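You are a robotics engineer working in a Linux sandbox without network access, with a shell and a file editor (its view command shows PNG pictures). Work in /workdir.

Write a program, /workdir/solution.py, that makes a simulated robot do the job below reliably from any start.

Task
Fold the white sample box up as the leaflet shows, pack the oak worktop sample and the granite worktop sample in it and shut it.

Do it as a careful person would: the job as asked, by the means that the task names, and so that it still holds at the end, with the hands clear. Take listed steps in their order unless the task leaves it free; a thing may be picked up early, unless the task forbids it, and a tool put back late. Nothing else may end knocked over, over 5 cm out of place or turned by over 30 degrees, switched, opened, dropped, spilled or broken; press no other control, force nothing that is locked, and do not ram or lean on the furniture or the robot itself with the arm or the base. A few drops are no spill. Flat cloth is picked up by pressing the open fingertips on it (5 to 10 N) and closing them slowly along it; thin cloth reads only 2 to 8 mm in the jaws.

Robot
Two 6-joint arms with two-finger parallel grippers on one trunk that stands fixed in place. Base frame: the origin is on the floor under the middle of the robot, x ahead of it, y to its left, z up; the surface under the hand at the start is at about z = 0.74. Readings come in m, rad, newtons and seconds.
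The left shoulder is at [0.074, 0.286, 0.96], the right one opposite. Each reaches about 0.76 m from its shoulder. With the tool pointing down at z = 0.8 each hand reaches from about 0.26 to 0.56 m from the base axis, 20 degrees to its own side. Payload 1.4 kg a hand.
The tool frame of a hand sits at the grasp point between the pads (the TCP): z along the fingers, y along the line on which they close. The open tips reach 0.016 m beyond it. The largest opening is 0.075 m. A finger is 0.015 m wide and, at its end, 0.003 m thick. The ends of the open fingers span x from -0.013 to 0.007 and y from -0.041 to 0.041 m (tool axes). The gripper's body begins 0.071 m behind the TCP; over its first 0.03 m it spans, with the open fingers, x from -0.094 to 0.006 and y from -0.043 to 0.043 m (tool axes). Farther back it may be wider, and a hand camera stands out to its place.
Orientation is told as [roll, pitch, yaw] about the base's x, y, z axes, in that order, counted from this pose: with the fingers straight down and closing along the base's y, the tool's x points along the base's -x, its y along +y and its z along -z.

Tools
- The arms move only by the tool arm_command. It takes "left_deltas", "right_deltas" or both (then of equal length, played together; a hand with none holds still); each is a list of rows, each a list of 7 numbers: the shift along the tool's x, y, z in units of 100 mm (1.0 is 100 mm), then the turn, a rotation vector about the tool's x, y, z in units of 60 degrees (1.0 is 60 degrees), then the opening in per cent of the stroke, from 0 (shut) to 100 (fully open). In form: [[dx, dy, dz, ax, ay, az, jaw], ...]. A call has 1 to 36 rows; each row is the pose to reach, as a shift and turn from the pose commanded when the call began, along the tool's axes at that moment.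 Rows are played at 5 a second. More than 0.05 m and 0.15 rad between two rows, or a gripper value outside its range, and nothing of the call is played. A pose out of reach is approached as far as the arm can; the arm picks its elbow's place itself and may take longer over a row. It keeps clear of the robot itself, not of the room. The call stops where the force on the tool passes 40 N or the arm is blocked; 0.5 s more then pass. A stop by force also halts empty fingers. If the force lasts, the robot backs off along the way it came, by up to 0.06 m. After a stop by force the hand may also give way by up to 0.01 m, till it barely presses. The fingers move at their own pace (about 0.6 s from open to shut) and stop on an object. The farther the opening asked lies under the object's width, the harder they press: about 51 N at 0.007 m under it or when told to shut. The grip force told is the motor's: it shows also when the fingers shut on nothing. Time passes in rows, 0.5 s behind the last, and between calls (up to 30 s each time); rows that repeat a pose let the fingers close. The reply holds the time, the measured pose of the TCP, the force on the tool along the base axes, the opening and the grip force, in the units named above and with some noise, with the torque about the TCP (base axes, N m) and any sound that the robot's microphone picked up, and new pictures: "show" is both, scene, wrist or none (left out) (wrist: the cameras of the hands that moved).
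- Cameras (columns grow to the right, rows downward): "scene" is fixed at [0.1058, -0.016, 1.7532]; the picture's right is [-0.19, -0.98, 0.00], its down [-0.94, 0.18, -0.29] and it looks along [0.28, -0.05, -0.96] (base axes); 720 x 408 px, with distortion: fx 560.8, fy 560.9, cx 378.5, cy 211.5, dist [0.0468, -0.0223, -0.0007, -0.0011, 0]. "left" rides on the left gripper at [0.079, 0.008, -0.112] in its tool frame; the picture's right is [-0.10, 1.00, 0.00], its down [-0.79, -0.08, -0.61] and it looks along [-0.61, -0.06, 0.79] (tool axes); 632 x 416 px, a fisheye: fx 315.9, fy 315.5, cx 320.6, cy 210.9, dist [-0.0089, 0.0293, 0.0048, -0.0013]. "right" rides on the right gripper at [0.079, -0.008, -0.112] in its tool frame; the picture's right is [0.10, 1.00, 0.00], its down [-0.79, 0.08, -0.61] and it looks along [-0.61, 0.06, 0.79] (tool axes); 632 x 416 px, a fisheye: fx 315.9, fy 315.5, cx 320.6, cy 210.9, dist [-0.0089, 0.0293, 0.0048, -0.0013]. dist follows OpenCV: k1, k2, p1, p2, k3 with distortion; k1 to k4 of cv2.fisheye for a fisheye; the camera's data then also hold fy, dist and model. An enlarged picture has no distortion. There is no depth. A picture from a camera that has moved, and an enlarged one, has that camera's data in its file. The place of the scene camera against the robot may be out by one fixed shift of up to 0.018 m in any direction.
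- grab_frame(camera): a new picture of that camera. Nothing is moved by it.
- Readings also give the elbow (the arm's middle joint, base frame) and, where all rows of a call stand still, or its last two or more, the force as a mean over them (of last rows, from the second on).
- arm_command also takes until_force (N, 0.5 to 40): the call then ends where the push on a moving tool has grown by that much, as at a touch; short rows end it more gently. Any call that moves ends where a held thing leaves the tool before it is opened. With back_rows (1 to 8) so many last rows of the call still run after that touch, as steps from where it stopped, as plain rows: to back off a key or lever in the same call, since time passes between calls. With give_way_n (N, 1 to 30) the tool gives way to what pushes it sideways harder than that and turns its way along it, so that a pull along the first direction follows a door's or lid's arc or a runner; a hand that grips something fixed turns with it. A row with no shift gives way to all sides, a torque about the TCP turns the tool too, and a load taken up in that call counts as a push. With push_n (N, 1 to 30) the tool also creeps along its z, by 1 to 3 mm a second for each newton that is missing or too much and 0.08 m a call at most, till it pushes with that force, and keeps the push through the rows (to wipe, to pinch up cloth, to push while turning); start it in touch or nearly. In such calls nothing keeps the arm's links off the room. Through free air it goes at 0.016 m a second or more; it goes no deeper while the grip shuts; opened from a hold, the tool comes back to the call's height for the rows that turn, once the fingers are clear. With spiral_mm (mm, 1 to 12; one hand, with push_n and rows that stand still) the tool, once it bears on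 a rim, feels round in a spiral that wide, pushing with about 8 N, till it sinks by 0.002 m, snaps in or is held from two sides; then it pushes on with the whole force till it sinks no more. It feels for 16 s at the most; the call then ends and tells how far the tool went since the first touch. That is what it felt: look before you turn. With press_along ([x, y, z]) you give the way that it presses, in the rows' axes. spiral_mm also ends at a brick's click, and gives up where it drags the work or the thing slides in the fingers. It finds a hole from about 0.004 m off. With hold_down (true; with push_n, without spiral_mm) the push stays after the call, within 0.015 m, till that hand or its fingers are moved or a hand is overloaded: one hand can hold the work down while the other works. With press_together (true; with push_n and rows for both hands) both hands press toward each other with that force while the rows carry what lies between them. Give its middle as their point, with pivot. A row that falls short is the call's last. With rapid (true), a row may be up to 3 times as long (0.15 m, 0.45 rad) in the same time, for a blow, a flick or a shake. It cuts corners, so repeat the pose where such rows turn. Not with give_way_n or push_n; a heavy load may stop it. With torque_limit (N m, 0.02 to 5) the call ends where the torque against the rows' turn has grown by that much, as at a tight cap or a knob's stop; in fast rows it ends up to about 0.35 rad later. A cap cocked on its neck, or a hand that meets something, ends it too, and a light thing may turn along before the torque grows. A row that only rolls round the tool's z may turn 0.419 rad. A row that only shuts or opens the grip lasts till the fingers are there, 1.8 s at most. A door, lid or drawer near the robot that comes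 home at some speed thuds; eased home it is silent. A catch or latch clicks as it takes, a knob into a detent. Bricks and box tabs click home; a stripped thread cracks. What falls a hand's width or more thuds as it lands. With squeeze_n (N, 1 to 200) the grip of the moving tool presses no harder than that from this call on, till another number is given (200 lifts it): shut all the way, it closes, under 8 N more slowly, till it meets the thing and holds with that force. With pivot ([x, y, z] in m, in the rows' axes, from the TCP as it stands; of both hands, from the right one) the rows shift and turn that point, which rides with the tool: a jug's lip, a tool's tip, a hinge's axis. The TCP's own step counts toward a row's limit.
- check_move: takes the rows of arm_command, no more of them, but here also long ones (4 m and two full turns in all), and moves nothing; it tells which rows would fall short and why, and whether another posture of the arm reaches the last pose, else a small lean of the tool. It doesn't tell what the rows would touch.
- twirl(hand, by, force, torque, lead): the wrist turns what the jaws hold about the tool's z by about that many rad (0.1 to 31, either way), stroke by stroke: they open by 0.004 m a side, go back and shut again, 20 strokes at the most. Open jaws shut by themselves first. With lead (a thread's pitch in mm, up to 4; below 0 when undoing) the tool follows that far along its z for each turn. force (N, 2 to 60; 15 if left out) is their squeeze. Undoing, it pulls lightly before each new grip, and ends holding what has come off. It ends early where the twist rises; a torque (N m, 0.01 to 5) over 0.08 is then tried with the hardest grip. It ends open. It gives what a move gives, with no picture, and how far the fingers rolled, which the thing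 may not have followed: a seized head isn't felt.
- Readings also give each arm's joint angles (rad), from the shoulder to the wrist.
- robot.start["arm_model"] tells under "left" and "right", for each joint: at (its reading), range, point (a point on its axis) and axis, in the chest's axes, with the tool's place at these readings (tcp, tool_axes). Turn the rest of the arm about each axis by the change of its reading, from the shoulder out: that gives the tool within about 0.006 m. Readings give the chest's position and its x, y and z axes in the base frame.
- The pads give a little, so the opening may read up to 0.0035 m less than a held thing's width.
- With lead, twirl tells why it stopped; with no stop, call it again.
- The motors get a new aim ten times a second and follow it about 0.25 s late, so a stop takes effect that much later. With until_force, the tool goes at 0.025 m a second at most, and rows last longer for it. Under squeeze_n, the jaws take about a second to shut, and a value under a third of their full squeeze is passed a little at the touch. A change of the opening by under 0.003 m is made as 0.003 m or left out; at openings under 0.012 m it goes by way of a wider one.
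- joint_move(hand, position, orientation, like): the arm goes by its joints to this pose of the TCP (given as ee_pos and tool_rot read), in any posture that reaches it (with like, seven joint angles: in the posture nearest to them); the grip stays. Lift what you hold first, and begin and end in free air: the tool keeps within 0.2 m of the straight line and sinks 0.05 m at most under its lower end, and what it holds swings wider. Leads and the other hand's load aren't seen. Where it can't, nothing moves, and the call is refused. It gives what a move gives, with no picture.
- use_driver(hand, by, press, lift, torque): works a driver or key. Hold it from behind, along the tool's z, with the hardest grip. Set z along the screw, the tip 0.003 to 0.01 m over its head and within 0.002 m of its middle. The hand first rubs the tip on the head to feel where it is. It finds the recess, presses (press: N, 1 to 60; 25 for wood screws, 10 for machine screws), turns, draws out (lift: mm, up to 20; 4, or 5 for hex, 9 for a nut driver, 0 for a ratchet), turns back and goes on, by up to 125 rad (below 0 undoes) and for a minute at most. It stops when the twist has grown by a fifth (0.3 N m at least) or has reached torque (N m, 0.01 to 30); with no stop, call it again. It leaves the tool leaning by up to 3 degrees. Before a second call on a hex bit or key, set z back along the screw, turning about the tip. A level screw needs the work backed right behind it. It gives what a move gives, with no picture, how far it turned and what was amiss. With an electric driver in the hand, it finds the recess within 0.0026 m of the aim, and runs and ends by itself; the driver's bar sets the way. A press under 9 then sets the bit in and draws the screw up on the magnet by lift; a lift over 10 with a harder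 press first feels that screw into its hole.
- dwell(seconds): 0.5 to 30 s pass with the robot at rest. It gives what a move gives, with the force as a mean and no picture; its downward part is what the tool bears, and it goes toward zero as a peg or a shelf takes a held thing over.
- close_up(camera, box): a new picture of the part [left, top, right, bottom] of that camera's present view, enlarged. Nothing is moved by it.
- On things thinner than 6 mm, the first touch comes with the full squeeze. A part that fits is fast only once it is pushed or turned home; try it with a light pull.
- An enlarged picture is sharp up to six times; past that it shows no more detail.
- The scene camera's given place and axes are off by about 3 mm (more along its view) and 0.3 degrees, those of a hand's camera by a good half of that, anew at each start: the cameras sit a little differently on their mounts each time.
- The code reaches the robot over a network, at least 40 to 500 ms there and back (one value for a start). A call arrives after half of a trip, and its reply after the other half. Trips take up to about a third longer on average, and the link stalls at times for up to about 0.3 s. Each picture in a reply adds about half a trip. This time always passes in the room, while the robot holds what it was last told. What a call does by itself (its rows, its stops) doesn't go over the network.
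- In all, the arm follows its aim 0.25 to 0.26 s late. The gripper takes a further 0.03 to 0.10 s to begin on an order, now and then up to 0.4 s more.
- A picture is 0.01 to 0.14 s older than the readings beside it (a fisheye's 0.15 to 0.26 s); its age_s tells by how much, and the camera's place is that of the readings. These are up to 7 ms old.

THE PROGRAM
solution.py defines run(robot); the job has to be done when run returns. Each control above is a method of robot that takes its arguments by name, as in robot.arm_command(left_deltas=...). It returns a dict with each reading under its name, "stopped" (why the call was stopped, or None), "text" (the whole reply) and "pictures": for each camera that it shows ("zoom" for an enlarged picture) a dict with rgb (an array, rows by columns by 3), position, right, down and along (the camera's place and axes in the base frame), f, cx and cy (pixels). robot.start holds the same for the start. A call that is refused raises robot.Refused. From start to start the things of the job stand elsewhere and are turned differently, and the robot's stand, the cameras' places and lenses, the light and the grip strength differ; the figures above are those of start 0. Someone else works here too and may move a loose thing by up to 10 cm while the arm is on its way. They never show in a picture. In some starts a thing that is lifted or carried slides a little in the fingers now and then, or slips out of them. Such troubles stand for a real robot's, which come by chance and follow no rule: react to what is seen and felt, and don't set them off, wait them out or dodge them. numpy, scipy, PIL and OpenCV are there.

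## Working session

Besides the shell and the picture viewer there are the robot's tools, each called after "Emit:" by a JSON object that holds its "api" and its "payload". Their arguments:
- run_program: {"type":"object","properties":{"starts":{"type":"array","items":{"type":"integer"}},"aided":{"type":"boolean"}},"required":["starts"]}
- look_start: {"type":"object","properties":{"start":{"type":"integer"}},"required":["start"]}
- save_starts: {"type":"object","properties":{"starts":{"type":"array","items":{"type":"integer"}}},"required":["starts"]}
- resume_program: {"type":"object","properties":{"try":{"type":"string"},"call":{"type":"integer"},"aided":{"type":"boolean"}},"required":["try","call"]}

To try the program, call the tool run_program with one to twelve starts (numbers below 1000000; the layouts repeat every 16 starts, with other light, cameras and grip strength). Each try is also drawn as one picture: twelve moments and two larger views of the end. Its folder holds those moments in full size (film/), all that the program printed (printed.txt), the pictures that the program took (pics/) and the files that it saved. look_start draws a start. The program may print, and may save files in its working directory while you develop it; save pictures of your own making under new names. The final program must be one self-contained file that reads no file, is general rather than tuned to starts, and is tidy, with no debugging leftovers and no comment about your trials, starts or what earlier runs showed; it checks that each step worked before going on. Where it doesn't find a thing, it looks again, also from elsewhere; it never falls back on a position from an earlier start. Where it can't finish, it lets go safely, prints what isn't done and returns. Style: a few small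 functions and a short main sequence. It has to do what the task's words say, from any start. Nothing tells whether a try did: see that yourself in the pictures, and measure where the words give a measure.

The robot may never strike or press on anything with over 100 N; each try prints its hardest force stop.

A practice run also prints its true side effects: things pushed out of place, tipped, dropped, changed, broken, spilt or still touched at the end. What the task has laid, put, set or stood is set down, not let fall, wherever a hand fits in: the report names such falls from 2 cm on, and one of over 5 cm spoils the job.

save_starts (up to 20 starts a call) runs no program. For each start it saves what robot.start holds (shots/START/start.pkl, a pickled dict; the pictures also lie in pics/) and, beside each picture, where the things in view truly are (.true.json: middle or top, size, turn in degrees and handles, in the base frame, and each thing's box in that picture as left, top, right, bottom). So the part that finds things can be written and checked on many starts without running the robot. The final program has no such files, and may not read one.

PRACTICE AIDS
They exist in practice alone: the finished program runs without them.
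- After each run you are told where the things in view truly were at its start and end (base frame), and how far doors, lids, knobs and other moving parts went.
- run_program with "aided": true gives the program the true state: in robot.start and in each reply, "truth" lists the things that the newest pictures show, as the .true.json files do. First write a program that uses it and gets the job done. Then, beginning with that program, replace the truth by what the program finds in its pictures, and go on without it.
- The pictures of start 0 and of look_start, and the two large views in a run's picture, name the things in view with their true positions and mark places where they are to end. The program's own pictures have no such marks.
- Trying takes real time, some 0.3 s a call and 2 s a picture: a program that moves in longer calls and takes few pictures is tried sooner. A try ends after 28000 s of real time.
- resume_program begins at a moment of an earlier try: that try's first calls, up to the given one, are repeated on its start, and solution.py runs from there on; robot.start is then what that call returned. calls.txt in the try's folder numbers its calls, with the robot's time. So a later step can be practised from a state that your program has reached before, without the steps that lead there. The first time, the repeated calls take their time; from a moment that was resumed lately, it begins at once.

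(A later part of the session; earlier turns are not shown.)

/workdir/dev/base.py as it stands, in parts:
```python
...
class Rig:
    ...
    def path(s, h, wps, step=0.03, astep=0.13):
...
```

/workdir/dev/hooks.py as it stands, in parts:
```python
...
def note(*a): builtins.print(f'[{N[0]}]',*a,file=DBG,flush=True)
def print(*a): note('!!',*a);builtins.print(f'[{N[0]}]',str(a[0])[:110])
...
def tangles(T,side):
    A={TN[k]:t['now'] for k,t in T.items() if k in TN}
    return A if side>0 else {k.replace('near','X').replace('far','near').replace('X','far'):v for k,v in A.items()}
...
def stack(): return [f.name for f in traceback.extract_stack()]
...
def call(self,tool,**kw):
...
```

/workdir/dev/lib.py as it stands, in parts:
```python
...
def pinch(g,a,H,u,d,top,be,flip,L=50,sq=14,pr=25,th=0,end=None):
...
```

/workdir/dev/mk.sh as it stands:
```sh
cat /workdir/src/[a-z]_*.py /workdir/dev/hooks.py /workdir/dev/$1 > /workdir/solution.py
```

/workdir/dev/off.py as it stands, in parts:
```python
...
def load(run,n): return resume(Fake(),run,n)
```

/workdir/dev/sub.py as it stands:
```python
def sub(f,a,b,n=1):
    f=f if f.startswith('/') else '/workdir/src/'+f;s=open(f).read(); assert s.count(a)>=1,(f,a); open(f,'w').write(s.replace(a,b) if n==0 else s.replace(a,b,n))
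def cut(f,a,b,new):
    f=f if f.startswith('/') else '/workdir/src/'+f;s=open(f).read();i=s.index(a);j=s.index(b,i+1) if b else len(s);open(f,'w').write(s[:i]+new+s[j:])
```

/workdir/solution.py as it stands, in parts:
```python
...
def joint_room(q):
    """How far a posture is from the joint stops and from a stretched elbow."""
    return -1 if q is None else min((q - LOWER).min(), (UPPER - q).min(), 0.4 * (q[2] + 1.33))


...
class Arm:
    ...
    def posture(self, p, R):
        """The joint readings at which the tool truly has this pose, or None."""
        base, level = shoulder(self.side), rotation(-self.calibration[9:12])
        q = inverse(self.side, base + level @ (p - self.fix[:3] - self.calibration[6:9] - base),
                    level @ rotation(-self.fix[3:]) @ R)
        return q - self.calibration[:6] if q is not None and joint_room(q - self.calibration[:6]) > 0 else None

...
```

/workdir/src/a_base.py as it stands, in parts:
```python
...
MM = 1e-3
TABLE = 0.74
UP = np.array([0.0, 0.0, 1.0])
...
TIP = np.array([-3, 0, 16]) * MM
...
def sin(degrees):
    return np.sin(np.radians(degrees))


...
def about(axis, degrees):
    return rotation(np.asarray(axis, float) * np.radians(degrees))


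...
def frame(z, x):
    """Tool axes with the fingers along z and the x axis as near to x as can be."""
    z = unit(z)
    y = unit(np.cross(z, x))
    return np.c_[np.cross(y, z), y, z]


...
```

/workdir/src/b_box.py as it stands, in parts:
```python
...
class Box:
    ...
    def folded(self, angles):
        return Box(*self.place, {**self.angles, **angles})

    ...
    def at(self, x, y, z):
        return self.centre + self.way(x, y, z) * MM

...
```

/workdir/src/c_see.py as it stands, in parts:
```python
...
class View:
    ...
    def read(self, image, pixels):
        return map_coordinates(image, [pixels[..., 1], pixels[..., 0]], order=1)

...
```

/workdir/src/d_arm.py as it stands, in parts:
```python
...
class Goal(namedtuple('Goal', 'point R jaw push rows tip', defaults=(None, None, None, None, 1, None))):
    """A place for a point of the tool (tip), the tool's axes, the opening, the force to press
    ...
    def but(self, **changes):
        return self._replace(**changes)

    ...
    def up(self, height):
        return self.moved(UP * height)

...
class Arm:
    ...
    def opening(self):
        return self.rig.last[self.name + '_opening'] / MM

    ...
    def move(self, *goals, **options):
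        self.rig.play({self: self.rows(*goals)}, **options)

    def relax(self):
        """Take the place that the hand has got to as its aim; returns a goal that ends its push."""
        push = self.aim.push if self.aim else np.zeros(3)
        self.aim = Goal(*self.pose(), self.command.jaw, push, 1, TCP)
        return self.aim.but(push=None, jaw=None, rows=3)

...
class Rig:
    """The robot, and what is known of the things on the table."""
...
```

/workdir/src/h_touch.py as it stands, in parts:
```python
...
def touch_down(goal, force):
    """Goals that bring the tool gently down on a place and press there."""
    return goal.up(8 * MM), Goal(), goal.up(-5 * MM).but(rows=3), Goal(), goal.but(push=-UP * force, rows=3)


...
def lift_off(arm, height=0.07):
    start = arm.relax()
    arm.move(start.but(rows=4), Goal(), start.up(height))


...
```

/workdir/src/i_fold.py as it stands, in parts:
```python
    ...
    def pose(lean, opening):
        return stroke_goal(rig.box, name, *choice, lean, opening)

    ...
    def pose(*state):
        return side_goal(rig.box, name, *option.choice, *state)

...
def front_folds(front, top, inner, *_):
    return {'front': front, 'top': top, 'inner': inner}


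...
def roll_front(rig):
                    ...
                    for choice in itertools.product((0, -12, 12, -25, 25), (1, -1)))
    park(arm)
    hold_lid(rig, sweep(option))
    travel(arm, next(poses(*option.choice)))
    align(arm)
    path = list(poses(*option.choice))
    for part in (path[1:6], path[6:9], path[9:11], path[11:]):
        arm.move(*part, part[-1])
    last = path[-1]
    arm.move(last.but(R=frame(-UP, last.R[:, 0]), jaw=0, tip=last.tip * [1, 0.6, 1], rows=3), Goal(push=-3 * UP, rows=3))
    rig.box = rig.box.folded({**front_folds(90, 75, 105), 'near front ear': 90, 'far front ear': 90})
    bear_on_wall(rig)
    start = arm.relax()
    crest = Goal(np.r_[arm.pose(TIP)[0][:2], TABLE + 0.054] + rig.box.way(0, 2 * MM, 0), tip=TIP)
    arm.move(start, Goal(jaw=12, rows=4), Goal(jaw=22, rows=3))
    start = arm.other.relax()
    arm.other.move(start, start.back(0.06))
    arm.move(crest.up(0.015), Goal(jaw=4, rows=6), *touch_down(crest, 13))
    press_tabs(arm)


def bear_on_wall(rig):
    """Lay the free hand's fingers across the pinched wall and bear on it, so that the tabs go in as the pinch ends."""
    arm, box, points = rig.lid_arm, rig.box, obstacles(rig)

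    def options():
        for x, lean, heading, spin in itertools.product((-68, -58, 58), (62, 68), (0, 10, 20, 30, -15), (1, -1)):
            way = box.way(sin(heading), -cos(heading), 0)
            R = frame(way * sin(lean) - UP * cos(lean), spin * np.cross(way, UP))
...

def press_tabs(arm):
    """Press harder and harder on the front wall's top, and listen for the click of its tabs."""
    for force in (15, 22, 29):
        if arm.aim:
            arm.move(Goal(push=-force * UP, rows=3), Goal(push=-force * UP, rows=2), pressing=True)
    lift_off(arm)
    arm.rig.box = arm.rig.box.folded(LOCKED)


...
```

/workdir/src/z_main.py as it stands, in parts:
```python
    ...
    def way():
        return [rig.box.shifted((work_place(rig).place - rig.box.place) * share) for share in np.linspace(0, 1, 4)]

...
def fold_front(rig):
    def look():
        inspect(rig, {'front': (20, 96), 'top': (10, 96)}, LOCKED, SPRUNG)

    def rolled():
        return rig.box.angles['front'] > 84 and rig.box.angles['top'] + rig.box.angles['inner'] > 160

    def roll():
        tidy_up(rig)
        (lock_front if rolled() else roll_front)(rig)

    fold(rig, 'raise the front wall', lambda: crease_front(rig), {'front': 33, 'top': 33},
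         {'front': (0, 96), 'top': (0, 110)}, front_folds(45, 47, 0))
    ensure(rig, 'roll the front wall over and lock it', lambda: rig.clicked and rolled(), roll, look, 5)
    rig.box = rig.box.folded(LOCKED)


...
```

```bash
cd /workdir; cat src/d_arm.py; cat src/h_touch.py
```

```text
# ------------------------------------------------------------------ the arms

class Goal(namedtuple('Goal', 'point R jaw push rows tip', defaults=(None, None, None, None, 1, None))):
    """A place for a point of the tool (tip), the tool's axes, the opening, the force to press
    with and the least number of rows. What is left out stays as it was, but a push ends."""

    @property
    def tcp(self):
        return self.point - self.R @ self.tip

    def but(self, **changes):
        return self._replace(**changes)

    def moved(self, shift):
        return self.but(point=self.point + shift)

    def up(self, height):
        return self.moved(UP * height)

    def back(self, distance):
        return self.moved(-self.R[:, 2] * distance)


Command = namedtuple('Command', 'p R jaw')


def tool_axes(angles):
    return Rotation.from_euler('xyz', angles).as_matrix() @ DOWN


class Arm:
    """One arm, with the corrections that make its readings agree with its camera."""

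    def __init__(self, rig, name):
        self.rig, self.name, self.side = rig, name, 1 if name == 'left' else -1
        self.calibration = np.zeros(18)     # joint offsets, shift and turn of the base, and of the camera
        self.fix = np.zeros(6)              # shift and turn that hold near the present pose
        self.sense = np.zeros(6)            # the way each joint last moved
        self.command = Command(*self.reading(), OPEN)
        self.aim, self.in_doubt = None, False

    @property
    def other(self):
        return next(arm for arm in self.rig.arms if arm is not self)

    def reading(self):
        return np.array(self.rig.last[self.name + '_ee_pos']), tool_axes(self.rig.last[self.name + '_tool_rot'])

    def opening(self):
        return self.rig.last[self.name + '_opening'] / MM

    def joints(self):
        q = inverse(self.side, *self.reading())
        if q is None:
            a, s = self.rig.last[self.name + '_joint angles'], self.side
            q = np.array([-s * a[0], a[1], a[3] - np.pi / 2, a[4], s * (a[5] - np.pi / 2), -s * a[6]])
        return q

    def chain(self, q=None):
        return true_chain(self.side, self.calibration, self.joints() if q is None else q)

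    def pose(self, tip=TCP):
        chain = self.chain()
        R = rotation(self.fix[3:]) @ chain.R
        return chain.p + self.fix[:3] + R @ tip, R

    def posture(self, p, R):
        """The joint readings at which the tool truly has this pose, or None."""
        base, level = shoulder(self.side), rotation(-self.calibration[9:12])
        q = inverse(self.side, base + level @ (p - self.fix[:3] - self.calibration[6:9] - base),
                    level @ rotation(-self.fix[3:]) @ R)
        return q - self.calibration[:6] if q is not None and joint_room(q - self.calibration[:6]) > 0 else None

    def strength(self, goal):
        """About the hardest that the tool can press down at a goal."""
        q = self.posture(goal.tcp, goal.R)
        if q is None:
            return 0
        J = jacobian(self.chain(q), goal.tcp)
        return 0.185 / np.linalg.norm(J / STIFFNESS @ J[2])

    def give(self, goal, q):
        """How far the soft joints must be sent past a posture for the tool to press as a goal says."""
        chain = forward(self.side, q)
        give = goal.push @ jacobian(chain, chain.p + chain.R @ goal.tip) / STIFFNESS
        return give * min(1, 0.185 / (1e-9 + np.linalg.norm(forward(self.side, q + give).p - chain.p)))

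    def command_for(self, goal, previous):
        """The pose to ask for so that the tool gets to a goal in spite of friction and load, and its posture."""
        q = self.posture(goal.tcp, goal.R)
        if q is None:
            raise Setback('a pose is out of reach')
        self.sense = np.where(abs(q - previous) > 3e-4, np.clip((q - previous) / 0.002, -1, 1), self.sense)
        return Command(*forward(self.side, q + STICTION * self.sense + self.give(goal, q))[:2], goal.jaw), q

    def rows(self, *goals):
        start = self.aim or Goal(*self.pose(), self.command.jaw, np.zeros(3), 1, TCP)
        rows, q = [], self.joints()
        for goal in goals:
            kept = start.but(push=np.zeros(3))
            goal = Goal(*(old if new is None else new for old, new in zip(kept, goal)))
            turn = rotation_vector(goal.R @ start.R.T)
            count = int(np.ceil(max(goal.rows, np.linalg.norm(goal.point - start.point) / 0.02,
                                    np.linalg.norm(turn) / 0.1, np.linalg.norm(goal.push - start.push) / 5) - 1e-6))
            for share in np.arange(1, count + 1) / count:
                between = Goal(*(a + (b - a) * share for a, b in zip(start, goal)))
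                command, q = self.command_for(between.but(R=rotation(turn * share) @ start.R), q)
                rows.append(command)
            start = goal
        self.aim = start
        return rows

    def move(self, *goals, **options):
        self.rig.play({self: self.rows(*goals)}, **options)

    def relax(self):
        """Take the place that the hand has got to as its aim; returns a goal that ends its push."""
        push = self.aim.push if self.aim else np.zeros(3)
        self.aim = Goal(*self.pose(), self.command.jaw, push, 1, TCP)
        return self.aim.but(push=None, jaw=None, rows=3)

    def swing(self, q):
        """Go to a posture by the joints."""
        p, R = forward(self.side, q)[:2]
        like = [-self.side * q[0], q[1], 0, q[2] + np.pi / 2, q[3], self.side * q[4] + np.pi / 2, -self.side * q[5]]
        self.rig.call('joint_move', hand=self.name, position=p.tolist(), like=[float(a) for a in like],
                      orientation=Rotation.from_matrix(R @ DOWN).as_euler('xyz').tolist())
        self.command = Command(p, R, self.command.jaw)

    def outline(self):
        """Clouds of points whose hulls cover the fingers and the rest of the hand."""
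        p, R = self.pose()
        fingers = [(FINGER + [0, self.opening() * MM / 2, 0]) * [1, s, 1] for s in (1, -1)]
        return [points @ R.T + p for points in fingers + [corners(block[None]) for block in PALM]]

    def camera(self, picture):
        """Place and axes of the camera in the tool frame, as the robot tells them."""
        p, R = self.reading()
        return R.T @ (picture['position'] - p), R.T @ np.c_[picture['right'], picture['down'], picture['along']]

    def look(self):
        picture = self.rig.call('grab_frame', camera=self.name)['pictures'][self.name]
        self.fix = np.zeros(6)
        mount = self.camera(picture)
        eye, axes, pivot = true_camera(self.side, self.calibration, self.joints(), mount)
        view = View(picture, eye, axes, pivot, self.outline()[:3] + self.other.outline())
        view.joints, view.mount = self.joints(), mount
        return view


def true_chain(side, calibration, q):
    chain, base, tilt = forward(side, q + calibration[:6]), shoulder(side), rotation(calibration[9:12])
    points = (np.vstack([chain.p, chain.points]) - base) @ tilt.T + base + calibration[6:9]
    return Chain(points[0], tilt @ chain.R, points[1:], chain.axes @ tilt.T)


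def true_camera(side, calibration, q, mount):
    p, R = true_chain(side, calibration, q)[:2]
    return p + R @ (mount[0] + calibration[12:15]), R @ rotation(calibration[15:]) @ mount[1], p


def short_steps(start, rows):
    """Rows (a command for each arm) cut up so that none is too long for the robot."""
    steps = []
    for row in rows:
        turns = [rotation_vector(b.R @ a.R.T) for a, b in zip(start, row)]
        count = int(np.ceil(max(1, *(np.linalg.norm(b.p - a.p) / 0.048 for a, b in zip(start, row)),
                                *(np.linalg.norm(turn) / 0.145 for turn in turns))))
        steps += [[Command(a.p + (b.p - a.p) * share, rotation(turn * share) @ a.R, b.jaw)
                   for a, b, turn in zip(start, row, turns)] for share in np.arange(1, count + 1) / count]
        start = row
    return steps


def delta(start, to):
    shift, turn = start.R.T @ (to.p - start.p) * 10, rotation_vector(start.R.T @ to.R) * 3 / np.pi
    return [*shift.tolist(), *turn.tolist(), float(np.clip(100 * to.jaw / OPEN, 0, 100))]


class Rig:
    """The robot, and what is known of the things on the table."""

    def __init__(self, robot):
        self.robot, self.last = robot, robot.start
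        self.arms = Arm(self, 'left'), Arm(self, 'right')
        self.box = None
        self.samples = {}
        self.table_edge, self.leaflet = 0.1, (0.52, -0.5, 0.5)
        self.bare = np.zeros(PLAN.shape[:2], bool)
        self.clicked = False

    @property
    def lid_arm(self):
        return self.arms[self.box.lid_side < 0]

    @property
    def front_arm(self):
        return self.lid_arm.other

    def call(self, tool, **arguments):
        try:
            reply = getattr(self.robot, tool)(**arguments)
        except self.robot.Refused as refusal:
            raise Setback(f'refused: {refusal}') from None
        if 'left_ee_pos' in reply:
            self.last = reply
        self.clicked |= bool(re.search(r'heard.*click', reply['text']))
        return reply

    def play(self, paths, pressing=False, carrying=False, **options):
        """Play the arms' rows together. A stop is a setback unless the hand is meant to press hard."""
        todo = [[paths[arm][min(i, len(paths[arm]) - 1)] if arm in paths else arm.command for arm in self.arms]
                for i in range(max(map(len, paths.values())))]
        moving, slips = list(paths), 0
        while todo:
            rows = short_steps([arm.command for arm in self.arms], todo)
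            now, todo = rows[:36], rows[36:]
            deltas = {arm.name + '_deltas': [delta(arm.command, row[k]) for row in now]
                      for k, arm in enumerate(self.arms) if arm in moving}
            reply = self.call('arm_command', show='none', **deltas, **options)
            stop, short = reply['stopped'] or '', 'out of reach' in reply['text']
            for arm, command in zip(self.arms, now[-1]):
                halted = stop or short and arm in moving
                arm.command = Command(*arm.reading(), command.jaw) if halted else command
            if 'left the tool' in stop and not carrying and slips < 4:
                todo = rows[max(0, int(re.search(r'row (\d+)', stop)[1]) - 2):]
                moving, slips, options = self.arms, slips + 1, {}
            elif stop or short:
                for arm in self.arms if stop else moving:
                    arm.aim = None
                if pressing:
                    return
                raise Setback(stop or 'a pose is out of reach')


# ---------------------------------------------------- holding and gripping card

def leading(R, way):
    """The point of the shut fingertips that comes first when they move this way."""
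    return TIP + np.clip(8 * R.T @ way, -1, 1) * [8, 3, 0] * MM


def finger(R, way, opening):
    """The tip of the finger that lies this way from the other."""
    return TIP + [0, np.sign(R[:, 1] @ way) * opening / 2 * MM, 0]


def touch_down(goal, force):
    """Goals that bring the tool gently down on a place and press there."""
    return goal.up(8 * MM), Goal(), goal.up(-5 * MM).but(rows=3), Goal(), goal.but(push=-UP * force, rows=3)


def hold(arm, spots, force, away, leans=(15, 25, 35, 0), busy=None, steady=False):
    """Press the box down at one of the spots with the shut fingers, the hand leaning away along its y."""
    rig, points = arm.rig, obstacles(arm.rig)

    def pose(spot, lean, heading, spin):
        way = about(UP, heading) @ rig.box.way(0, away, 0)
        R = frame(-UP * cos(lean) - way * sin(lean), way) @ about(UP, spin)
        return Goal(rig.box.at(*spot), R, 0, tip=leading(R, -UP))

    def options():
        for choice in itertools.product(spots, leans, (0, -30, 30, -60, 60), (0, 90, 180, 270)):
            goal, (spot, lean, heading, _) = pose(*choice), choice
            cost = spots.index(spot) / 20 + abs(lean - leans[0]) / 150 + abs(heading) / 300
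            cost += max(0, 1.5 * force - arm.strength(goal)) / 10
            yield Option(arm, choice, cost, [(goal.up(0.07), points), (goal, points)])

    choice = choose(options(), body(arm.other) if busy is None else busy).choice
    travel(arm, pose(*choice).up(0.07))
    align(arm, steady)
    goal = pose(*choice)
    arm.move(*touch_down(goal, min(force, 0.65 * arm.strength(goal))))


def lift_off(arm, height=0.07):
    start = arm.relax()
    arm.move(start.but(rows=4), Goal(), start.up(height))


def grip_goal(box, name, spot, into, skew, flip):
    """The pose that grips a panel at a spot, the fingers pointing into it, but for a skew."""
    point, R = box.on(name, *spot)
    way = about(UP, skew) @ [*into, 0]
    return Goal(point, frame(R @ way, R @ np.cross(way, UP) * flip), tip=TCP)


def grip_options(arm, shapes, name, spots, into, skews=(0, -15, 15, -30, 30), cost=lambda skew, flip: abs(skew) / 60):
    """Ways to grip a panel and to keep hold of it while the box goes through these shapes."""
    clouds = [obstacles(arm.rig, box=shape) for shape in shapes]
    for spot, skew, flip in itertools.product(spots, skews, (1, -1)):
        choice = name, spot, into, skew, flip
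        stations = [(grip_goal(shape, *choice), points) for shape, points in zip(shapes, clouds)]
        ends = [(goal.back(0.045), points) for goal, points in (stations[0], stations[-1])]
        yield Option(arm, choice, cost(skew, flip) + spots.index(spot) / 20, ends + stations)


def take(option, angles, jaw, steady=False):
    """Grip the card as planned, bringing it to these angles; returns the grip's pose as a function of the folds."""
    arm = option.arm

    def pose(angles):
        return grip_goal(arm.rig.box.folded(angles), *option.choice)

    def astride():
        return pose(angles).but(point=(pose(angles).point + pose({}).point) / 2, jaw=jaw)

    start = astride().back(0.045)
    travel(arm, start.up(0.04) if start.R[2, 2] > -0.8 else start)
    align(arm, steady)
    arm.move(astride().back(0.045), astride().but(rows=3), Goal(), pose(angles).but(jaw=0, rows=3), Goal(rows=3))
    if arm.opening() < 1:
        raise Setback('the fingers missed the card')
    return pose


def letting_go(goal, jaw=32):
    """Goals that open the fingers and draw them off the card."""
    return Goal(jaw=jaw), Goal(rows=2), goal.back(0.048)


def let_go(rig):
    """After a setback: end all pushes, open the fingers and draw the hands back."""
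    for arm in rig.arms:
        if parked(arm):
            continue
        start = arm.relax()
        for goals in ((start, Goal(jaw=OPEN * (arm.opening() > 1)), Goal(rows=3)),
                      (start.back(0.04).up(0.01),), (start.back(0.04).up(0.06),)):
            with contextlib.suppress(Setback):
                arm.move(*goals, squeeze_n=200)
```

```bash
cd /workdir; cat src/e_plan.py; cat dev/w.sh dev/d.sh; sh dev/w.sh 109 | tail -50
```

```text
# ------------------------------------------------------- planning and travel

def obstacles(rig, angles=None, box=None, without=None):
    """Points on all that stands up from the table."""
    points = [(box or rig.box).folded(angles or {}).surface()] if rig.box else [np.empty((0, 3))]
    top = np.array(list(itertools.product(np.linspace(-0.5, 0.5, 7), np.linspace(-0.5, 0.5, 4), [1]))) * SAMPLE
    points += [top @ about(UP, yaw).T + [x, y, TABLE] for name, (x, y, yaw) in rig.samples.items() if name != without]
    points = np.vstack(points)
    return points[points[:, 2] > TABLE + 6 * MM]


def off_trunk(p, R):
    x, _, z = (np.vstack([PALM_CORNERS, TCP]) @ R.T + p).T
    return np.maximum(x - 0.163, z - 0.92).min()


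def clearance(rig, p, R, points, blocks=PALM):
    """Distance of the hand from the table, the trunk, the leaflet and the given points."""
    x, y, z = (np.vstack([PALM_CORNERS, TCP]) @ R.T + p).T
    foot, right, left = rig.leaflet
    gaps = [z[:-1] - TABLE, off_trunk(p, R),
            np.max([foot + 0.3 * (z - TABLE) - x, right - y, y - left, z - TABLE - 0.27], axis=0)]
    if len(points):
        local = ((points - p) @ R)[:, None]
        gaps.append(np.maximum(blocks[:, :3] - local, local - blocks[:, 3:]).max(2))
    return min(gap.min() for gap in gaps)


def body(arm):
    """Balls that cover an arm where it is and where it is told to be."""
    told = inverse(arm.side, *arm.command[:2])
    return np.vstack([balls(arm.chain(q)) for q in (arm.joints(), told) if q is not None])


# A way to do an action: the arm, what else was chosen, its drawback and the poses
# that it passes, each as a goal with the points that the hand must keep off there.
Option = namedtuple('Option', 'arm choice cost stations')


def merit(option, busy):
    arm, room, gap, way = option.arm, 1, 1, None
    for goal, points in option.stations:
        q = arm.posture(goal.tcp, goal.R)
        room = min(room, joint_room(q))
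        if room < 0.05:
            return -np.inf
        way = abs(q - arm.joints()).max() if way is None else way
        gap = min(gap, clearance(arm.rig, goal.tcp, goal.R, points))
        if goal.push is not None:
            gap = min(gap, off_trunk(*forward(arm.side, q + arm.give(goal, q))[:2]))
        if busy is not None:
            gap = min(gap, 0.6 * apart(balls(arm.chain(q)), busy))
        if gap < 2 * MM:
            return -np.inf
    return min(room / 0.25, 1) + min(gap / 0.02, 1) - option.cost - 0.05 * way


def choose(options, busy=None):
    """The option that keeps best off the joint stops, the things about and the busy balls."""
    best, score = None, -np.inf
    for option in options:
        if 2 - option.cost > score and (value := merit(option, busy)) > score:
            best, score = option, value
    if best is None:
        raise NoWay('no way to reach it')
    return best._replace(cost=2 - score)


def sweep(option):
    """Balls that cover the arm at all stations of an option."""
    arm = option.arm
    return np.vstack([balls(arm.chain(arm.posture(goal.tcp, goal.R))) for goal, _ in option.stations])


def raised(arm, q, height):
    """A posture like q with the hand at least so high, drawn in if it has to be."""
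    p, R = arm.chain(q)[:2]
    inward = unit((shoulder(arm.side) - p) * [1, 1, 0])
    for back in (0, 0.03, 0.06, 0.1) if p[2] < height else ():
        high = arm.posture(p + inward * back + UP * (height - p[2]), R)
        if joint_room(high) > 0.02:
            return high
    return q


def leg(start, end):
    """Postures from one to another, with a pause at the end so that no corner is cut."""
    way = abs(end - start).max()
    return [*np.linspace(start, end, int(way / 0.08) + 2)[1:], end] if way else []


def route(arm, end):
    """Postures that lead to the end through free air, no higher than need be."""
    start, points, busy = arm.joints(), obstacles(arm.rig), body(arm.other)
    floor = min(arm.chain(start).p[2], arm.chain(end).p[2], TABLE + 0.1) - 0.025
    best = None
    for height in (0, 0.85, 0.9, 0.96, 1.02, 1.08):
        stops = [start, raised(arm, start, height), raised(arm, end, height), end]
        path = [q for a, b in zip(stops, stops[1:]) for q in leg(a, b)]
        gaps = [min(clearance(arm.rig, c.p, c.R, points, HAND), apart(balls(c), busy), c.p[2] - floor)
                for c in map(arm.chain, path)]
        lack = np.sum(np.maximum(0.02 - np.array(gaps), 0) ** 2)
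        if best is None or lack < 0.8 * best[0] - 1e-5:
            best = lack, path
    return best[1]


def travel(arm, goal):
    """Bring a free hand to a goal."""
    goal = goal.but(jaw=arm.command.jaw if goal.jaw is None else goal.jaw, push=np.zeros(3),
                    tip=TCP if goal.tip is None else goal.tip)
    arm.fix = np.zeros(6)
    end = arm.posture(goal.tcp, goal.R)
    if end is None:
        raise Setback('a pose is out of reach')
    rows = [Command(*forward(arm.side, q)[:2], goal.jaw) for q in route(arm, end) or [end]]
    arm.rig.play({arm: rows}, squeeze_n=200)
    if abs(arm.joints() - end).max() > 0.035:
        arm.swing(end)
    arm.aim, arm.sense = goal, np.zeros(6)


EYE = np.array([79, 0, -112]) * MM
SIGHT = np.array([-sin(23), 0, cos(23)])


def berth(arm):
    """A pose out of the way, with the camera towards the middle of the table."""
    inward = unit([0.16, -0.36 * arm.side, 0])
    return Goal(np.array([0.27, 0.36 * arm.side, 0.97]), frame(inward * sin(25) - UP * cos(25), -inward), OPEN)


def parked(arm):
    return np.linalg.norm(arm.pose()[0] - berth(arm).point) < 0.025


def park(*arms):
    for arm in arms:
        if not parked(arm):
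            travel(arm, berth(arm))


def face(arm, target, distance=0.36, headings=(0, -30, -60, -90, 30)):
    """Bring the camera to where it sees a place well; headings count outwards from straight ahead."""
    points, outward = obstacles(arm.rig), unit((target - shoulder(arm.side)) * [1, 1, 0])

    def options():
        for rank, heading in enumerate(headings):
            for lean in (0, 12, 24, 36):
                R = frame(outward * sin(lean) - UP * cos(lean), about(UP, heading * arm.side) @ [-1, 0, 0])
                goal = Goal(target - R @ (EYE + distance * SIGHT), R, OPEN, tip=TCP)
                yield Option(arm, goal, rank / 5 + lean / 60, [(goal, points), (goal.but(tip=3 * TIP), points)])

    travel(arm, choose(options(), body(arm.other)).choice)
    return arm.look()


grep -v "align\|hold\|lift_off\|plan" /workdir/runs/$1*/dbg.txt | sed 's/err \[[^]]*\] [-0-9.]*//; s/; the commanded pose.*//' | grep -v "^  File\|^    \|Traceback\|^<run" | tr -s ' ' | awk '/peek/{sub(/^\[[0-9]*\] peek/,"");printf "%s",$0;next}{printf "\n%s",$0}' | cut -c1-200 | head -${2:-60}; echo
# usage: d.sh run [n]
for r in /workdir/runs/$1*; do echo "== $(basename $r)"; grep -v "^ \|^$\|^<run" $r/dbg.txt | sed 's/ moved \[[^]]*\]//; s/; the commanded pose.*//; s/(the readings are.*//; s/stopped in row/row/; s/err \[\([^]]*\)\]/e\1/' | tr -s ' ' | cut -c1-${3:-140} | tail -${2:-25}; done
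 
[223] roll_front r [ -3.6 -83.6 20.4] aim [ 0. -82.7 23.6] F [ 0.9 -1.3 4.7] o 47.2 top=75.4 front=90.3 inner=6.3 nfe=93.4 ffe=96.5 fs=86.9
[225] STOP stopped in row 9 (right hand): the held thing left the tool
[226] roll_front r [ -3.9 -78. 23.1] aim [ 0. -78. 24.4] F [-3.7 -4.7 7.2] o 30.0 top=98.2 inner=37.4 nfe=91.8 ffe=91.7 ns=90.5 fs=90.5
[228] STOP stopped in row 5 (right hand): the held thing left the tool
[229] roll_front r [ -4.3 -78.3 22.6] aim [ 0. -78. 24.4] F [-4.6 -8.7 7.1] o 23.5 inner=58.6
[231] roll_front r [ -3.5 -75.4 22.9] aim [ 0. -78. 24.4] F [ 2.7 -2.8 4.4] o 16.1 top=77.7 inner=88.1
[233] roll_front r [ -2.3 -78.2 23. ] aim [ 0. -78. 24.4] F [4.1 2. 2.7] o 8.5 inner=111.1 top=68.9 nfe=89.6 ffe=89.6 
[240] STOP stopped in row 14 (left hand): the arm was blocked
[240] bear_on_wall l [-70.2 -68.9 64.6] F [ 0.5 -0.1 0.3] o 0.0 
[241] !! roll the front wall over and lock it: stopped in row 14 (left hand): the arm was blocked
[249] swing
[252] see front=53/53 top=53/54 moved [-0.2 -4.6 -0.2] 0.88 0.83
[252] !! END could not roll the front wall over and lock it

[252] real 72
```

```bash
cd /workdir; grep -n "STIFFNESS\|STICTION\|^TIP\|^TCP\|^FINGER\|^OPEN" src/a_base.py | head; cd dev; python - <<'E'
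import pickle,numpy as np
for run,rng in (('109_start8',range(222,236)),('097_start3',range(244,266))):
    log=pickle.load(open(f'/workdir/runs/{run}/log.pkl','rb'))
    print(run,[(n,round(l['right_opening']*1e3,1),l['right_grasp_force']) for n in rng for l in [pickle.loads(log[n])[3]]])
E
```

```text
23:TCP = np.zeros(3)
24:TIP = np.array([-3, 0, 16]) * MM
25:OPEN = 75
80:STIFFNESS = np.array([80, 80, 80, 10, 10, 10.0])
81:STICTION = np.array([4, 11, 11, 6, 6, 7]) * 1e-3
109_start8 [(222, 47.0, 0.1), (223, 47.2, 1.1), (224, 47.2, 1.1), (225, 30.2, 4.5), (226, 30.0, 3.0), (227, 30.0, 3.0), (228, 23.4, 7.6), (229, 23.5, 7.1), (230, 23.5, 7.1), (231, 16.1, 16.8), (232, 16.1, 16.8), (233, 8.5, 34.4), (234, 8.5, 34.4), (235, 8.5, 35.3)]
097_start3 [(244, 47.1, 0.1), (245, 47.3, 1.3), (246, 30.4, 3.1), (247, 23.9, 4.4), (248, 16.4, 24.5), (249, 8.6, 56.0), (250, 52.5, 0.1), (251, 52.5, 0.0), (252, 52.5, 0.1), (253, 74.9, 0.1), (254, 74.9, 0.1), (255, 74.9, 0.1), (256, 0.0, 40.8), (257, 0.0, 40.8), (258, 0.0, 41.3), (259, 0.0, 40.4), (260, 0.0, 40.4), (261, 0.0, 40.9), (262, 0.0, 40.9), (263, 74.9, 0.1), (264, 74.9, 0.1), (265, 74.9, 0.1)]
```

```bash
cd /workdir; cat >> dev/hooks.py <<'E'
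def wall(arm,tag=''):
    rig=arm.rig;B=rig.box;p,R=arm.pose(TIP);F=B.axes.T@rig.last[arm.name+'_force'];g=rig.last[arm.name+'_grasp_force'];o=arm.opening()
    rig.call('grab_frame',camera='scene');A=tangles(TRUTH[0],B.lid_side);f,t,i=A['front'],A['top'],A['inner']
    note(f"{tag} {f:.1f}/{t:.1f}/{i:.1f} y={49*sin(f-90)+6.8*sin(t+f-90)+50*sin(270-f-t-i):.1f} o={o:.1f} g={g:.0f} p={B.axes.T@(p-B.centre)*1e3} F={F.round()}")
    return t
E
cat > dev/h2.py <<'E'
FROM=('109_start8',231);WATCH=();ASSIST=False
def main(rig):
    arm=rig.front_arm;last=arm.aim;B=rig.box
    R0=frame(-UP,last.R[:,0])
    g=Goal(B.at(0,-73.5,23),R0,10,-3*UP,3,TIP)
    arm.move(g,g);wall(arm,'start')
    for yaw in (4,8,11,14,17,20,23):
        h=g.but(R=about(UP,yaw)@R0,push=-10*UP)
        arm.move(h,h);t=wall(arm,f'yaw{yaw}')
    for yaw in (18,14,10,6,0):
        h=g.but(R=about(UP,yaw)@R0,push=-16*UP)
        arm.move(h,h);t=wall(arm,f'yaw{yaw}')
    hinge=B.way(1,0,0)*B.lid_side
    for tilt in (3,6,9,12,15,9,4,0):
        h=g.but(R=about(hinge,-tilt)@R0,push=-10*UP,point=B.at(0,-73.5,23)+B.way(0,-0.25*tilt,0)*MM)
        arm.move(h,h);t=wall(arm,f'tilt{tilt}')
    arm.move(g.but(jaw=22),g.but(jaw=22));wall(arm,'open')
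E
sh dev/mk.sh h2.py
```

```text
(no output)
```

Emit:
{"api": "resume_program", "payload": {"try": "109_start8", "call": 231, "aided": true}}

```text
start 8: the program ran to its end; ended at 702 s after 46 calls; force stops 0; side effects: sample box lid is still touched; picture: runs/110_start8/film.png
truly, at the start (base frame, m): white sample box middle [0.435, -0.031, 0.741], turned 4.0 degrees; oak worktop sample middle [0.518, 0.355, 0.75], turned 154.0 degrees; white sample box inside top [0.435, -0.03, 0.743], turned 4.0 degrees; granite worktop sample middle [0.533, -0.407, 0.75], turned 36.0 degrees; white sample box left lid wing middle [0.321, 0.162, 0.741], turned to 0.0 degrees (shut 90.0, open 0.0); white sample box left front ear middle [0.331, -0.141, 0.741], turned to -0.0 degrees (shut 90.0, open 0.0); white sample box lid middle [0.421, 0.165, 0.741], turned to 0.0 degrees (shut 90.0, open 0.0); white sample box lid flap middle [0.415, 0.257, 0.741], turned to 0.0 degrees (shut 90.0, open 0.0); white sample box inner wall middle [0.446, -0.188, 0.741], turned to 0.0 degrees (shut 90.0, open 0.0); white sample box wall top middle [0.444, -0.16, 0.741], turned to -0.0 degrees (shut 90.0, open 0.0); white sample box left back ear middle [0.317, 0.061, 0.741], turned to 0.0 degrees (shut 90.0, open 0.0); white sample box back wall middle [0.428, 0.07, 0.741], turned to -0.0 degrees (shut 90.0, open 0.0); white sample box front wall middle [0.442, -0.132, 0.741], turned to -0.0 degrees (shut 90.0, open 0.0); white sample box left side middle [0.324, -0.039, 0.741], turned to 0.0 degrees (shut 90.0, open 0.0); white sample box right lid wing middle [0.521, 0.176, 0.741], turned to 0.0 degrees (shut 90.0, open 0.0); white sample box right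 back ear middle [0.539, 0.077, 0.741], turned to 0.0 degrees (shut 90.0, open 0.0)
truly, at the end (base frame, m): white sample box middle [0.39, -0.033, 0.742], turned 3.0 degrees; oak worktop sample middle [0.518, 0.355, 0.75], turned 154.0 degrees; white sample box inside top [0.39, -0.032, 0.743], turned 3.0 degrees; granite worktop sample middle [0.533, -0.407, 0.75], turned 36.0 degrees; white sample box front wall middle [0.393, -0.11, 0.766], turned to 89.5 degrees (shut 90.0, open 0.0); white sample box inner wall middle [0.393, -0.103, 0.767], turned to 98.1 degrees (shut 90.0, open 0.0); white sample box wall top middle [0.393, -0.107, 0.791], turned to 81.0 degrees (shut 90.0, open 0.0); white sample box lid middle [0.381, 0.164, 0.741], turned to 0.2 degrees (shut 90.0, open 0.0); white sample box left front ear middle [0.336, -0.109, 0.766], turned to 89.6 degrees (shut 90.0, open 0.0); white sample box right front ear middle [0.451, -0.104, 0.767], turned to 89.6 degrees (shut 90.0, open 0.0); white sample box lid flap middle [0.376, 0.255, 0.741], turned to 0.1 degrees (shut 90.0, open 0.0); white sample box left lid wing middle [0.28, 0.162, 0.742], turned to 0.1 degrees (shut 90.0, open 0.0); white sample box right lid wing middle [0.481, 0.171, 0.742], turned to 0.2 degrees (shut 90.0, open 0.0); white sample box left side middle [0.303, -0.037, 0.766], turned to 89.8 degrees (shut 90.0, open 0.0); white sample box back wall middle [0.385, 0.068, 0.742], turned to -0.3 degrees (shut 90.0, open 0.0); white sample box right side middle [0.477, -0.029, 0.766], turned to 88.9 degrees (shut 90.0, open 0.0)
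truly, parts that move: white sample box left lid wing turns from 90 (shut) to 0 (open) degrees: 0 at the start, 0 to 0.1 on the way, 0.1 at the end; white sample box left front ear turns from 90 (shut) to 0 (open) degrees: -0 at the start, -0 to 93.4 on the way, 89.6 at the end; white sample box lid turns from 90 (shut) to 0 (open) degrees: 0 at the start, 0 to 0.2 on the way, 0.2 at the end; white sample box lid flap turns from 90 (shut) to 0 (open) degrees: 0 at the start, 0 to 0.1 on the way, 0.1 at the end; white sample box inner wall turns from 90 (shut) to 0 (open) degrees: 0 at the start, 0 to 110.4 on the way, 98.1 at the end; white sample box wall top turns from 90 (shut) to 0 (open) degrees: -0 at the start, -0 to 98.2 on the way, 81 at the end; white sample box left back ear turns from 90 (shut) to 0 (open) degrees: 0 at the start, -14.4 to 0 on the way, -14.4 at the end; white sample box back wall turns from 90 (shut) to 0 (open) degrees: -0 at the start, -0.3 to 5.5 on the way, -0.3 at the end
```

```bash
cd /workdir; cat runs/110*/dbg.txt | tr -s ' ' | cut -c1-150
```

```text
[232] STOP stopped in row 5 (right hand): the held thing left the tool; the commanded pose is now the ['move', 'play', 'play']
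[234] start 89.8/69.5/108.9 y=7.8 o=9.9 g=1 p=[ -2.9 -74.3 22.6] F=[1. 1. 2.]
[236] yaw4 89.9/69.5/108.9 y=7.8 o=10.6 g=5 p=[ -3.4 -74. 20. ] F=[-4. -2. 9.]
[238] yaw8 90.5/68.6/109.8 y=7.7 o=11.6 g=10 p=[ -3.3 -73.7 19.8] F=[-4. -1. 9.]
[240] yaw11 90.5/69.7/110.3 y=6.4 o=11.6 g=15 p=[ -3.2 -74.1 19.8] F=[-2. -1. 9.]
[242] yaw14 90.5/70.2/109.8 y=6.4 o=12.6 g=19 p=[ -2.5 -74.2 19.9] F=[-3. -2. 9.]
[244] yaw17 90.5/70.5/109.5 y=6.4 o=13.2 g=27 p=[ -2.3 -74.2 19.8] F=[-4. -3. 8.]
[246] yaw20 90.5/71.8/108.3 y=6.4 o=13.4 g=29 p=[ -0.8 -73.9 19.8] F=[-4. -3. 7.]
[248] yaw23 90.5/74.8/105.4 y=6.4 o=14.1 g=32 p=[ 2.5 -73.3 19.7] F=[ 1. -3. 7.]
[250] yaw18 90.5/75.1/105.1 y=6.4 o=13.9 g=31 p=[ 2.5 -73.6 18.9] F=[ 1. -0. 14.]
[252] yaw14 90.5/75.8/104.4 y=6.4 o=12.3 g=23 p=[ 2.4 -73.4 18.6] F=[-0. 0. 14.]
[253] ['heard: click, click']
[254] yaw10 90.5/79.6/100.8 y=6.3 o=11.3 g=10 p=[ 2.4 -73.2 17.9] F=[ 3. 1. 13.]
[256] yaw6 89.6/79.8/100.6 y=6.3 o=10.6 g=6 p=[ 2.9 -74.9 13.6] F=[ 1. -0. 10.]
[257] STOP stopped in row 4 (right hand): the held thing left the tool; the commanded pose is now the ['move', 'play', 'play']
[259] yaw0 89.9/80.3/100.2 y=6.3 o=8.5 g=55 p=[ 3.6 -75.3 10.9] F=[3. 2. 9.]
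[261] tilt3 90.5/81.0/99.6 y=6.2 o=8.5 g=55 p=[ 2.4 -73.8 11.4] F=[-5. -5. 6.]
[263] tilt6 90.5/81.4/99.2 y=6.2 o=8.8 g=56 p=[ 2.3 -73.3 14.1] F=[-5. -4. 6.]
[265] tilt9 90.5/82.0/98.6 y=6.2 o=9.1 g=55 p=[ 2.5 -72.8 18.3] F=[-6. -7. 8.]
[267] tilt12 90.5/82.4/98.1 y=6.3 o=9.2 g=55 p=[ 2.5 -72.1 21.8] F=[-4. -7. 10.]
[269] tilt15 90.6/83.5/97.1 y=6.2 o=9.7 g=55 p=[ 3.7 -71.3 24.7] F=[-7. -8. 12.]
[271] tilt9 90.5/82.6/98.0 y=6.2 o=9.2 g=55 p=[ 4. -73.1 14.7] F=[ 4. -1. 7.]
[273] tilt4 90.5/82.0/98.6 y=6.2 o=8.7 g=55 p=[ 2.8 -73.7 11.6] F=[3. 1. 4.]
[275] tilt0 89.6/81.3/99.2 y=6.3 o=8.5 g=55 p=[ 3.7 -74.8 11.4] F=[4. 4. 5.]
[277] open 89.5/81.0/98.1 y=7.5 o=21.6 g=0 p=[ -0.4 -74.9 14.7] F=[ 1. 1. -1.]
[277] real 49
```

```bash
cd /workdir; python - <<'E'
import sys;sys.path.insert(0,'/workdir/dev')
from sub import *
s=open('src/i_fold.py').read()
a=s.index("    last = path[-1]\n    arm.move(last.but(R=frame(-UP");b=s.index("def press_tabs")
s=s[:a]+'''    rig.box = rig.box.folded({**front_folds(90, 75, 105), 'near front ear': 90, 'far front ear': 90})
    drive_tabs(arm, Goal(rig.box.at(0, -73.5, 25), frame(-UP, path[-1].R[:, 0]), 10, -3 * UP, 3, TIP))


def drive_tabs(arm, pinch):
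    """Pinch the double wall lightly and slide down it, which drags the inner wall's tabs into their slots."""
    arm.move(pinch, pinch)
    arm.move(pinch.but(jaw=0, rows=6), squeeze_n=15)
    down = pinch.up(-0.012).but(jaw=0, push=-26 * UP, rows=6)
    arm.move(down, down.but(rows=4), pressing=True)
    start = arm.relax()
    crest = Goal(np.r_[arm.pose(TIP)[0][:2], TABLE + 0.054] + arm.rig.box.way(0, 2 * MM, 0), tip=TIP)
    arm.move(start, Goal(jaw=22, rows=3), crest.up(0.015), Goal(jaw=4, rows=6), *touch_down(crest, 13), squeeze_n=200)
    press_tabs(arm)
    lift_off(arm.other)


'''+s[b:]
open('src/i_fold.py','w').write(s)
E
cat > dev/h2.py <<'E'
FROM=('097_start8',215);WATCH=();ASSIST=False
_play2=Rig.play
def play2(self,paths,**kw):
    try: _play2(self,paths,**kw)
    finally:
        S=stack()
        if ('drive_tabs' in S or 'lock_front' in S) and 'travel' not in S and self.front_arm in paths: wall(self.front_arm,[s for s in S if s not in('play','move','play2')][-1])
Rig.play=play2
def main(rig):
    fold_front(rig)
E
sed -i 's/roll, look, 5)/roll, look, 1)/' src/z_main.py; sh dev/mk.sh h2.py
```

```text
(no output)
```

Emit:
{"api": "resume_program", "payload": {"try": "097_start8", "call": 215, "aided": true}}

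```text
start 8: the program ran to its end; ended at 683 s after 33 calls; force stops 0; side effects: none; picture: runs/111_start8/film.png
truly, at the start (base frame, m): white sample box middle [0.435, -0.031, 0.741], turned 4.0 degrees; oak worktop sample middle [0.518, 0.355, 0.75], turned 154.0 degrees; white sample box inside top [0.435, -0.03, 0.743], turned 4.0 degrees; granite worktop sample middle [0.533, -0.407, 0.75], turned 36.0 degrees; white sample box left lid wing middle [0.321, 0.162, 0.741], turned to 0.0 degrees (shut 90.0, open 0.0); white sample box left front ear middle [0.331, -0.141, 0.741], turned to -0.0 degrees (shut 90.0, open 0.0); white sample box lid middle [0.421, 0.165, 0.741], turned to 0.0 degrees (shut 90.0, open 0.0); white sample box lid flap middle [0.415, 0.257, 0.741], turned to 0.0 degrees (shut 90.0, open 0.0); white sample box inner wall middle [0.446, -0.188, 0.741], turned to 0.0 degrees (shut 90.0, open 0.0); white sample box wall top middle [0.444, -0.16, 0.741], turned to -0.0 degrees (shut 90.0, open 0.0); white sample box left back ear middle [0.317, 0.061, 0.741], turned to 0.0 degrees (shut 90.0, open 0.0); white sample box back wall middle [0.428, 0.07, 0.741], turned to -0.0 degrees (shut 90.0, open 0.0); white sample box front wall middle [0.442, -0.132, 0.741], turned to -0.0 degrees (shut 90.0, open 0.0); white sample box left side middle [0.324, -0.039, 0.741], turned to 0.0 degrees (shut 90.0, open 0.0); white sample box right lid wing middle [0.521, 0.176, 0.741], turned to 0.0 degrees (shut 90.0, open 0.0); white sample box right back ear middle [0.539, 0.077, 0.741], turned to 0.0 degrees (shut 90.0, open 0.0)
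truly, at the end (base frame, m): white sample box middle [0.386, -0.035, 0.742], turned 2.0 degrees; oak worktop sample middle [0.518, 0.355, 0.75], turned 154.0 degrees; white sample box inside top [0.386, -0.033, 0.743], turned 2.0 degrees; granite worktop sample middle [0.533, -0.407, 0.75], turned 36.0 degrees; white sample box wall top middle [0.388, -0.108, 0.791], turned to 80.5 degrees (shut 90.0, open 0.0); white sample box inner wall middle [0.388, -0.104, 0.767], turned to 98.6 degrees (shut 90.0, open 0.0); white sample box front wall middle [0.388, -0.111, 0.766], turned to 89.5 degrees (shut 90.0, open 0.0); white sample box left side middle [0.299, -0.037, 0.766], turned to 88.7 degrees (shut 90.0, open 0.0); white sample box right side middle [0.473, -0.032, 0.766], turned to 88.7 degrees (shut 90.0, open 0.0); white sample box left back ear middle [0.289, 0.063, 0.766], turned to -14.4 degrees (shut 90.0, open 0.0); white sample box back wall middle [0.383, 0.067, 0.742], turned to -0.0 degrees (shut 90.0, open 0.0); white sample box lid flap middle [0.378, 0.254, 0.742], turned to 0.4 degrees (shut 90.0, open 0.0); white sample box right back ear middle [0.476, 0.068, 0.766], turned to -11.8 degrees (shut 90.0, open 0.0); white sample box left lid wing middle [0.28, 0.163, 0.742], turned to 0.2 degrees (shut 90.0, open 0.0); white sample box lid middle [0.38, 0.163, 0.741], turned to 0.0 degrees (shut 90.0, open 0.0); white sample box right lid wing middle [0.481, 0.168, 0.742], turned to 0.3 degrees (shut 90.0, open 0.0)
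truly, parts that move: white sample box left lid wing turns from 90 (shut) to 0 (open) degrees: 0 at the start, 0 to 0.2 on the way, 0.2 at the end; white sample box left front ear turns from 90 (shut) to 0 (open) degrees: -0 at the start, -0 to 92.6 on the way, 89.6 at the end; white sample box lid turns from 90 (shut) to 0 (open) degrees: 0 at the start, 0 to 0 on the way, 0 at the end; white sample box lid flap turns from 90 (shut) to 0 (open) degrees: 0 at the start, 0 to 0.4 on the way, 0.4 at the end; white sample box inner wall turns from 90 (shut) to 0 (open) degrees: 0 at the start, 0 to 108.7 on the way, 98.6 at the end; white sample box wall top turns from 90 (shut) to 0 (open) degrees: -0 at the start, -0 to 98.1 on the way, 80.5 at the end; white sample box left back ear turns from 90 (shut) to 0 (open) degrees: 0 at the start, -14.4 to 0 on the way, -14.4 at the end; white sample box back wall turns from 90 (shut) to 0 (open) degrees: -0 at the start, -0 to 0.3 on the way, -0 at the end
```

```bash
cd /workdir; cat runs/111*/dbg.txt | tr -s ' ' | cut -c1-130
```

```text
[223] STOP stopped in row 9 (right hand): the held thing left the tool; the commanded pose is now the ['play2', 'play', 'play']
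[225] STOP stopped in row 5 (right hand): the held thing left the tool; the commanded pose is now the ['play2', 'play', 'play']
[229] stack 90.2/70.1/103.0 y=12.4 o=11.8 g=18 p=[ -3.1 -73.1 23.9] F=[3. 0. 3.]
[231] stack 90.2/70.0/103.4 y=12.1 o=11.8 g=18 p=[ -3. -73.6 23.7] F=[-4. -2. 4.]
[233] stack 89.8/69.5/108.7 y=7.9 o=10.4 g=16 p=[ -3.5 -74. -0.7] F=[-0. -1. 23.]
[235] stack 89.5/79.7/99.3 y=7.6 o=3.9 g=0 p=[ -2.6 -72.9 50. ] F=[-3. -1. 9.]
[236] ['heard: click, click']
[237] stack 89.5/80.5/98.6 y=7.5 o=4.1 g=0 p=[ -1.9 -73.4 49.9] F=[-1. -0. 11.]
[239] stack 89.5/80.5/98.6 y=7.5 o=4.1 g=0 p=[ -2.9 -73.1 48.9] F=[ 2. -0. 20.]
[241] stack 89.5/80.5/98.6 y=7.5 o=4.1 g=0 p=[ -2. -74.6 48. ] F=[ 1. 0. 24.]
[243] stack 89.5/80.5/98.6 y=7.5 o=3.9 g=0 p=[ -1.1 -72.7 115.4] F=[ 0. 0. -2.]
[248] see front=87/90 top=66/80* moved [ 0.2 -2. -0.1] err [3.5 2.2] -0.4 0.93 0.81
[248] real 46
```

```bash
cd /workdir; python - <<'E'
s=open('src/i_fold.py').read()
a=s.index("def drive_tabs");b=s.index("def press_tabs")
s=s[:a]+'''def drive_tabs(arm, pinch):
    """Jam the fingers askew on the double wall, then ease them till they slide down it and drag its tabs in."""
    def turned(angle):
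        return pinch.but(R=about(UP, angle) @ pinch.R)

    way = max((1, -1), key=lambda way: joint_room(arm.posture(pinch.tcp, turned(50 * way).R)))
    down = turned(5 * way).up(-0.01).but(push=-24 * UP)
    arm.move(pinch, turned(22 * way).but(rows=6), Goal(push=-24 * UP, rows=5))
    arm.move(down.but(rows=14), down, pressing=True)
    start = arm.relax()
    crest = Goal(np.r_[arm.pose(TIP)[0][:2], TABLE + 0.054] + arm.rig.box.way(0, 3.5 * MM, 0), tip=TIP)
    arm.move(start, Goal(jaw=22, rows=3), crest.up(0.015), Goal(R=turned(50 * way).R, jaw=0), *touch_down(crest, 13))
    press_tabs(arm)
    lift_off(arm.other)


'''+s[b:]
open('src/i_fold.py','w').write(s)
E
sed -i "s/\[s for s in S if s not in('play','move','play2')\]\[-1\]/[s for s in S if s not in('play','move','play2')][-2][:5]/" dev/h2.py; sh dev/mk.sh h2.py; cp solution.py /tmp/s8.py; sed -i "s/^FROM=('097_start8',215)/FROM=('097_start12',276)/" dev/h2.py
```

```text
(no output)
```

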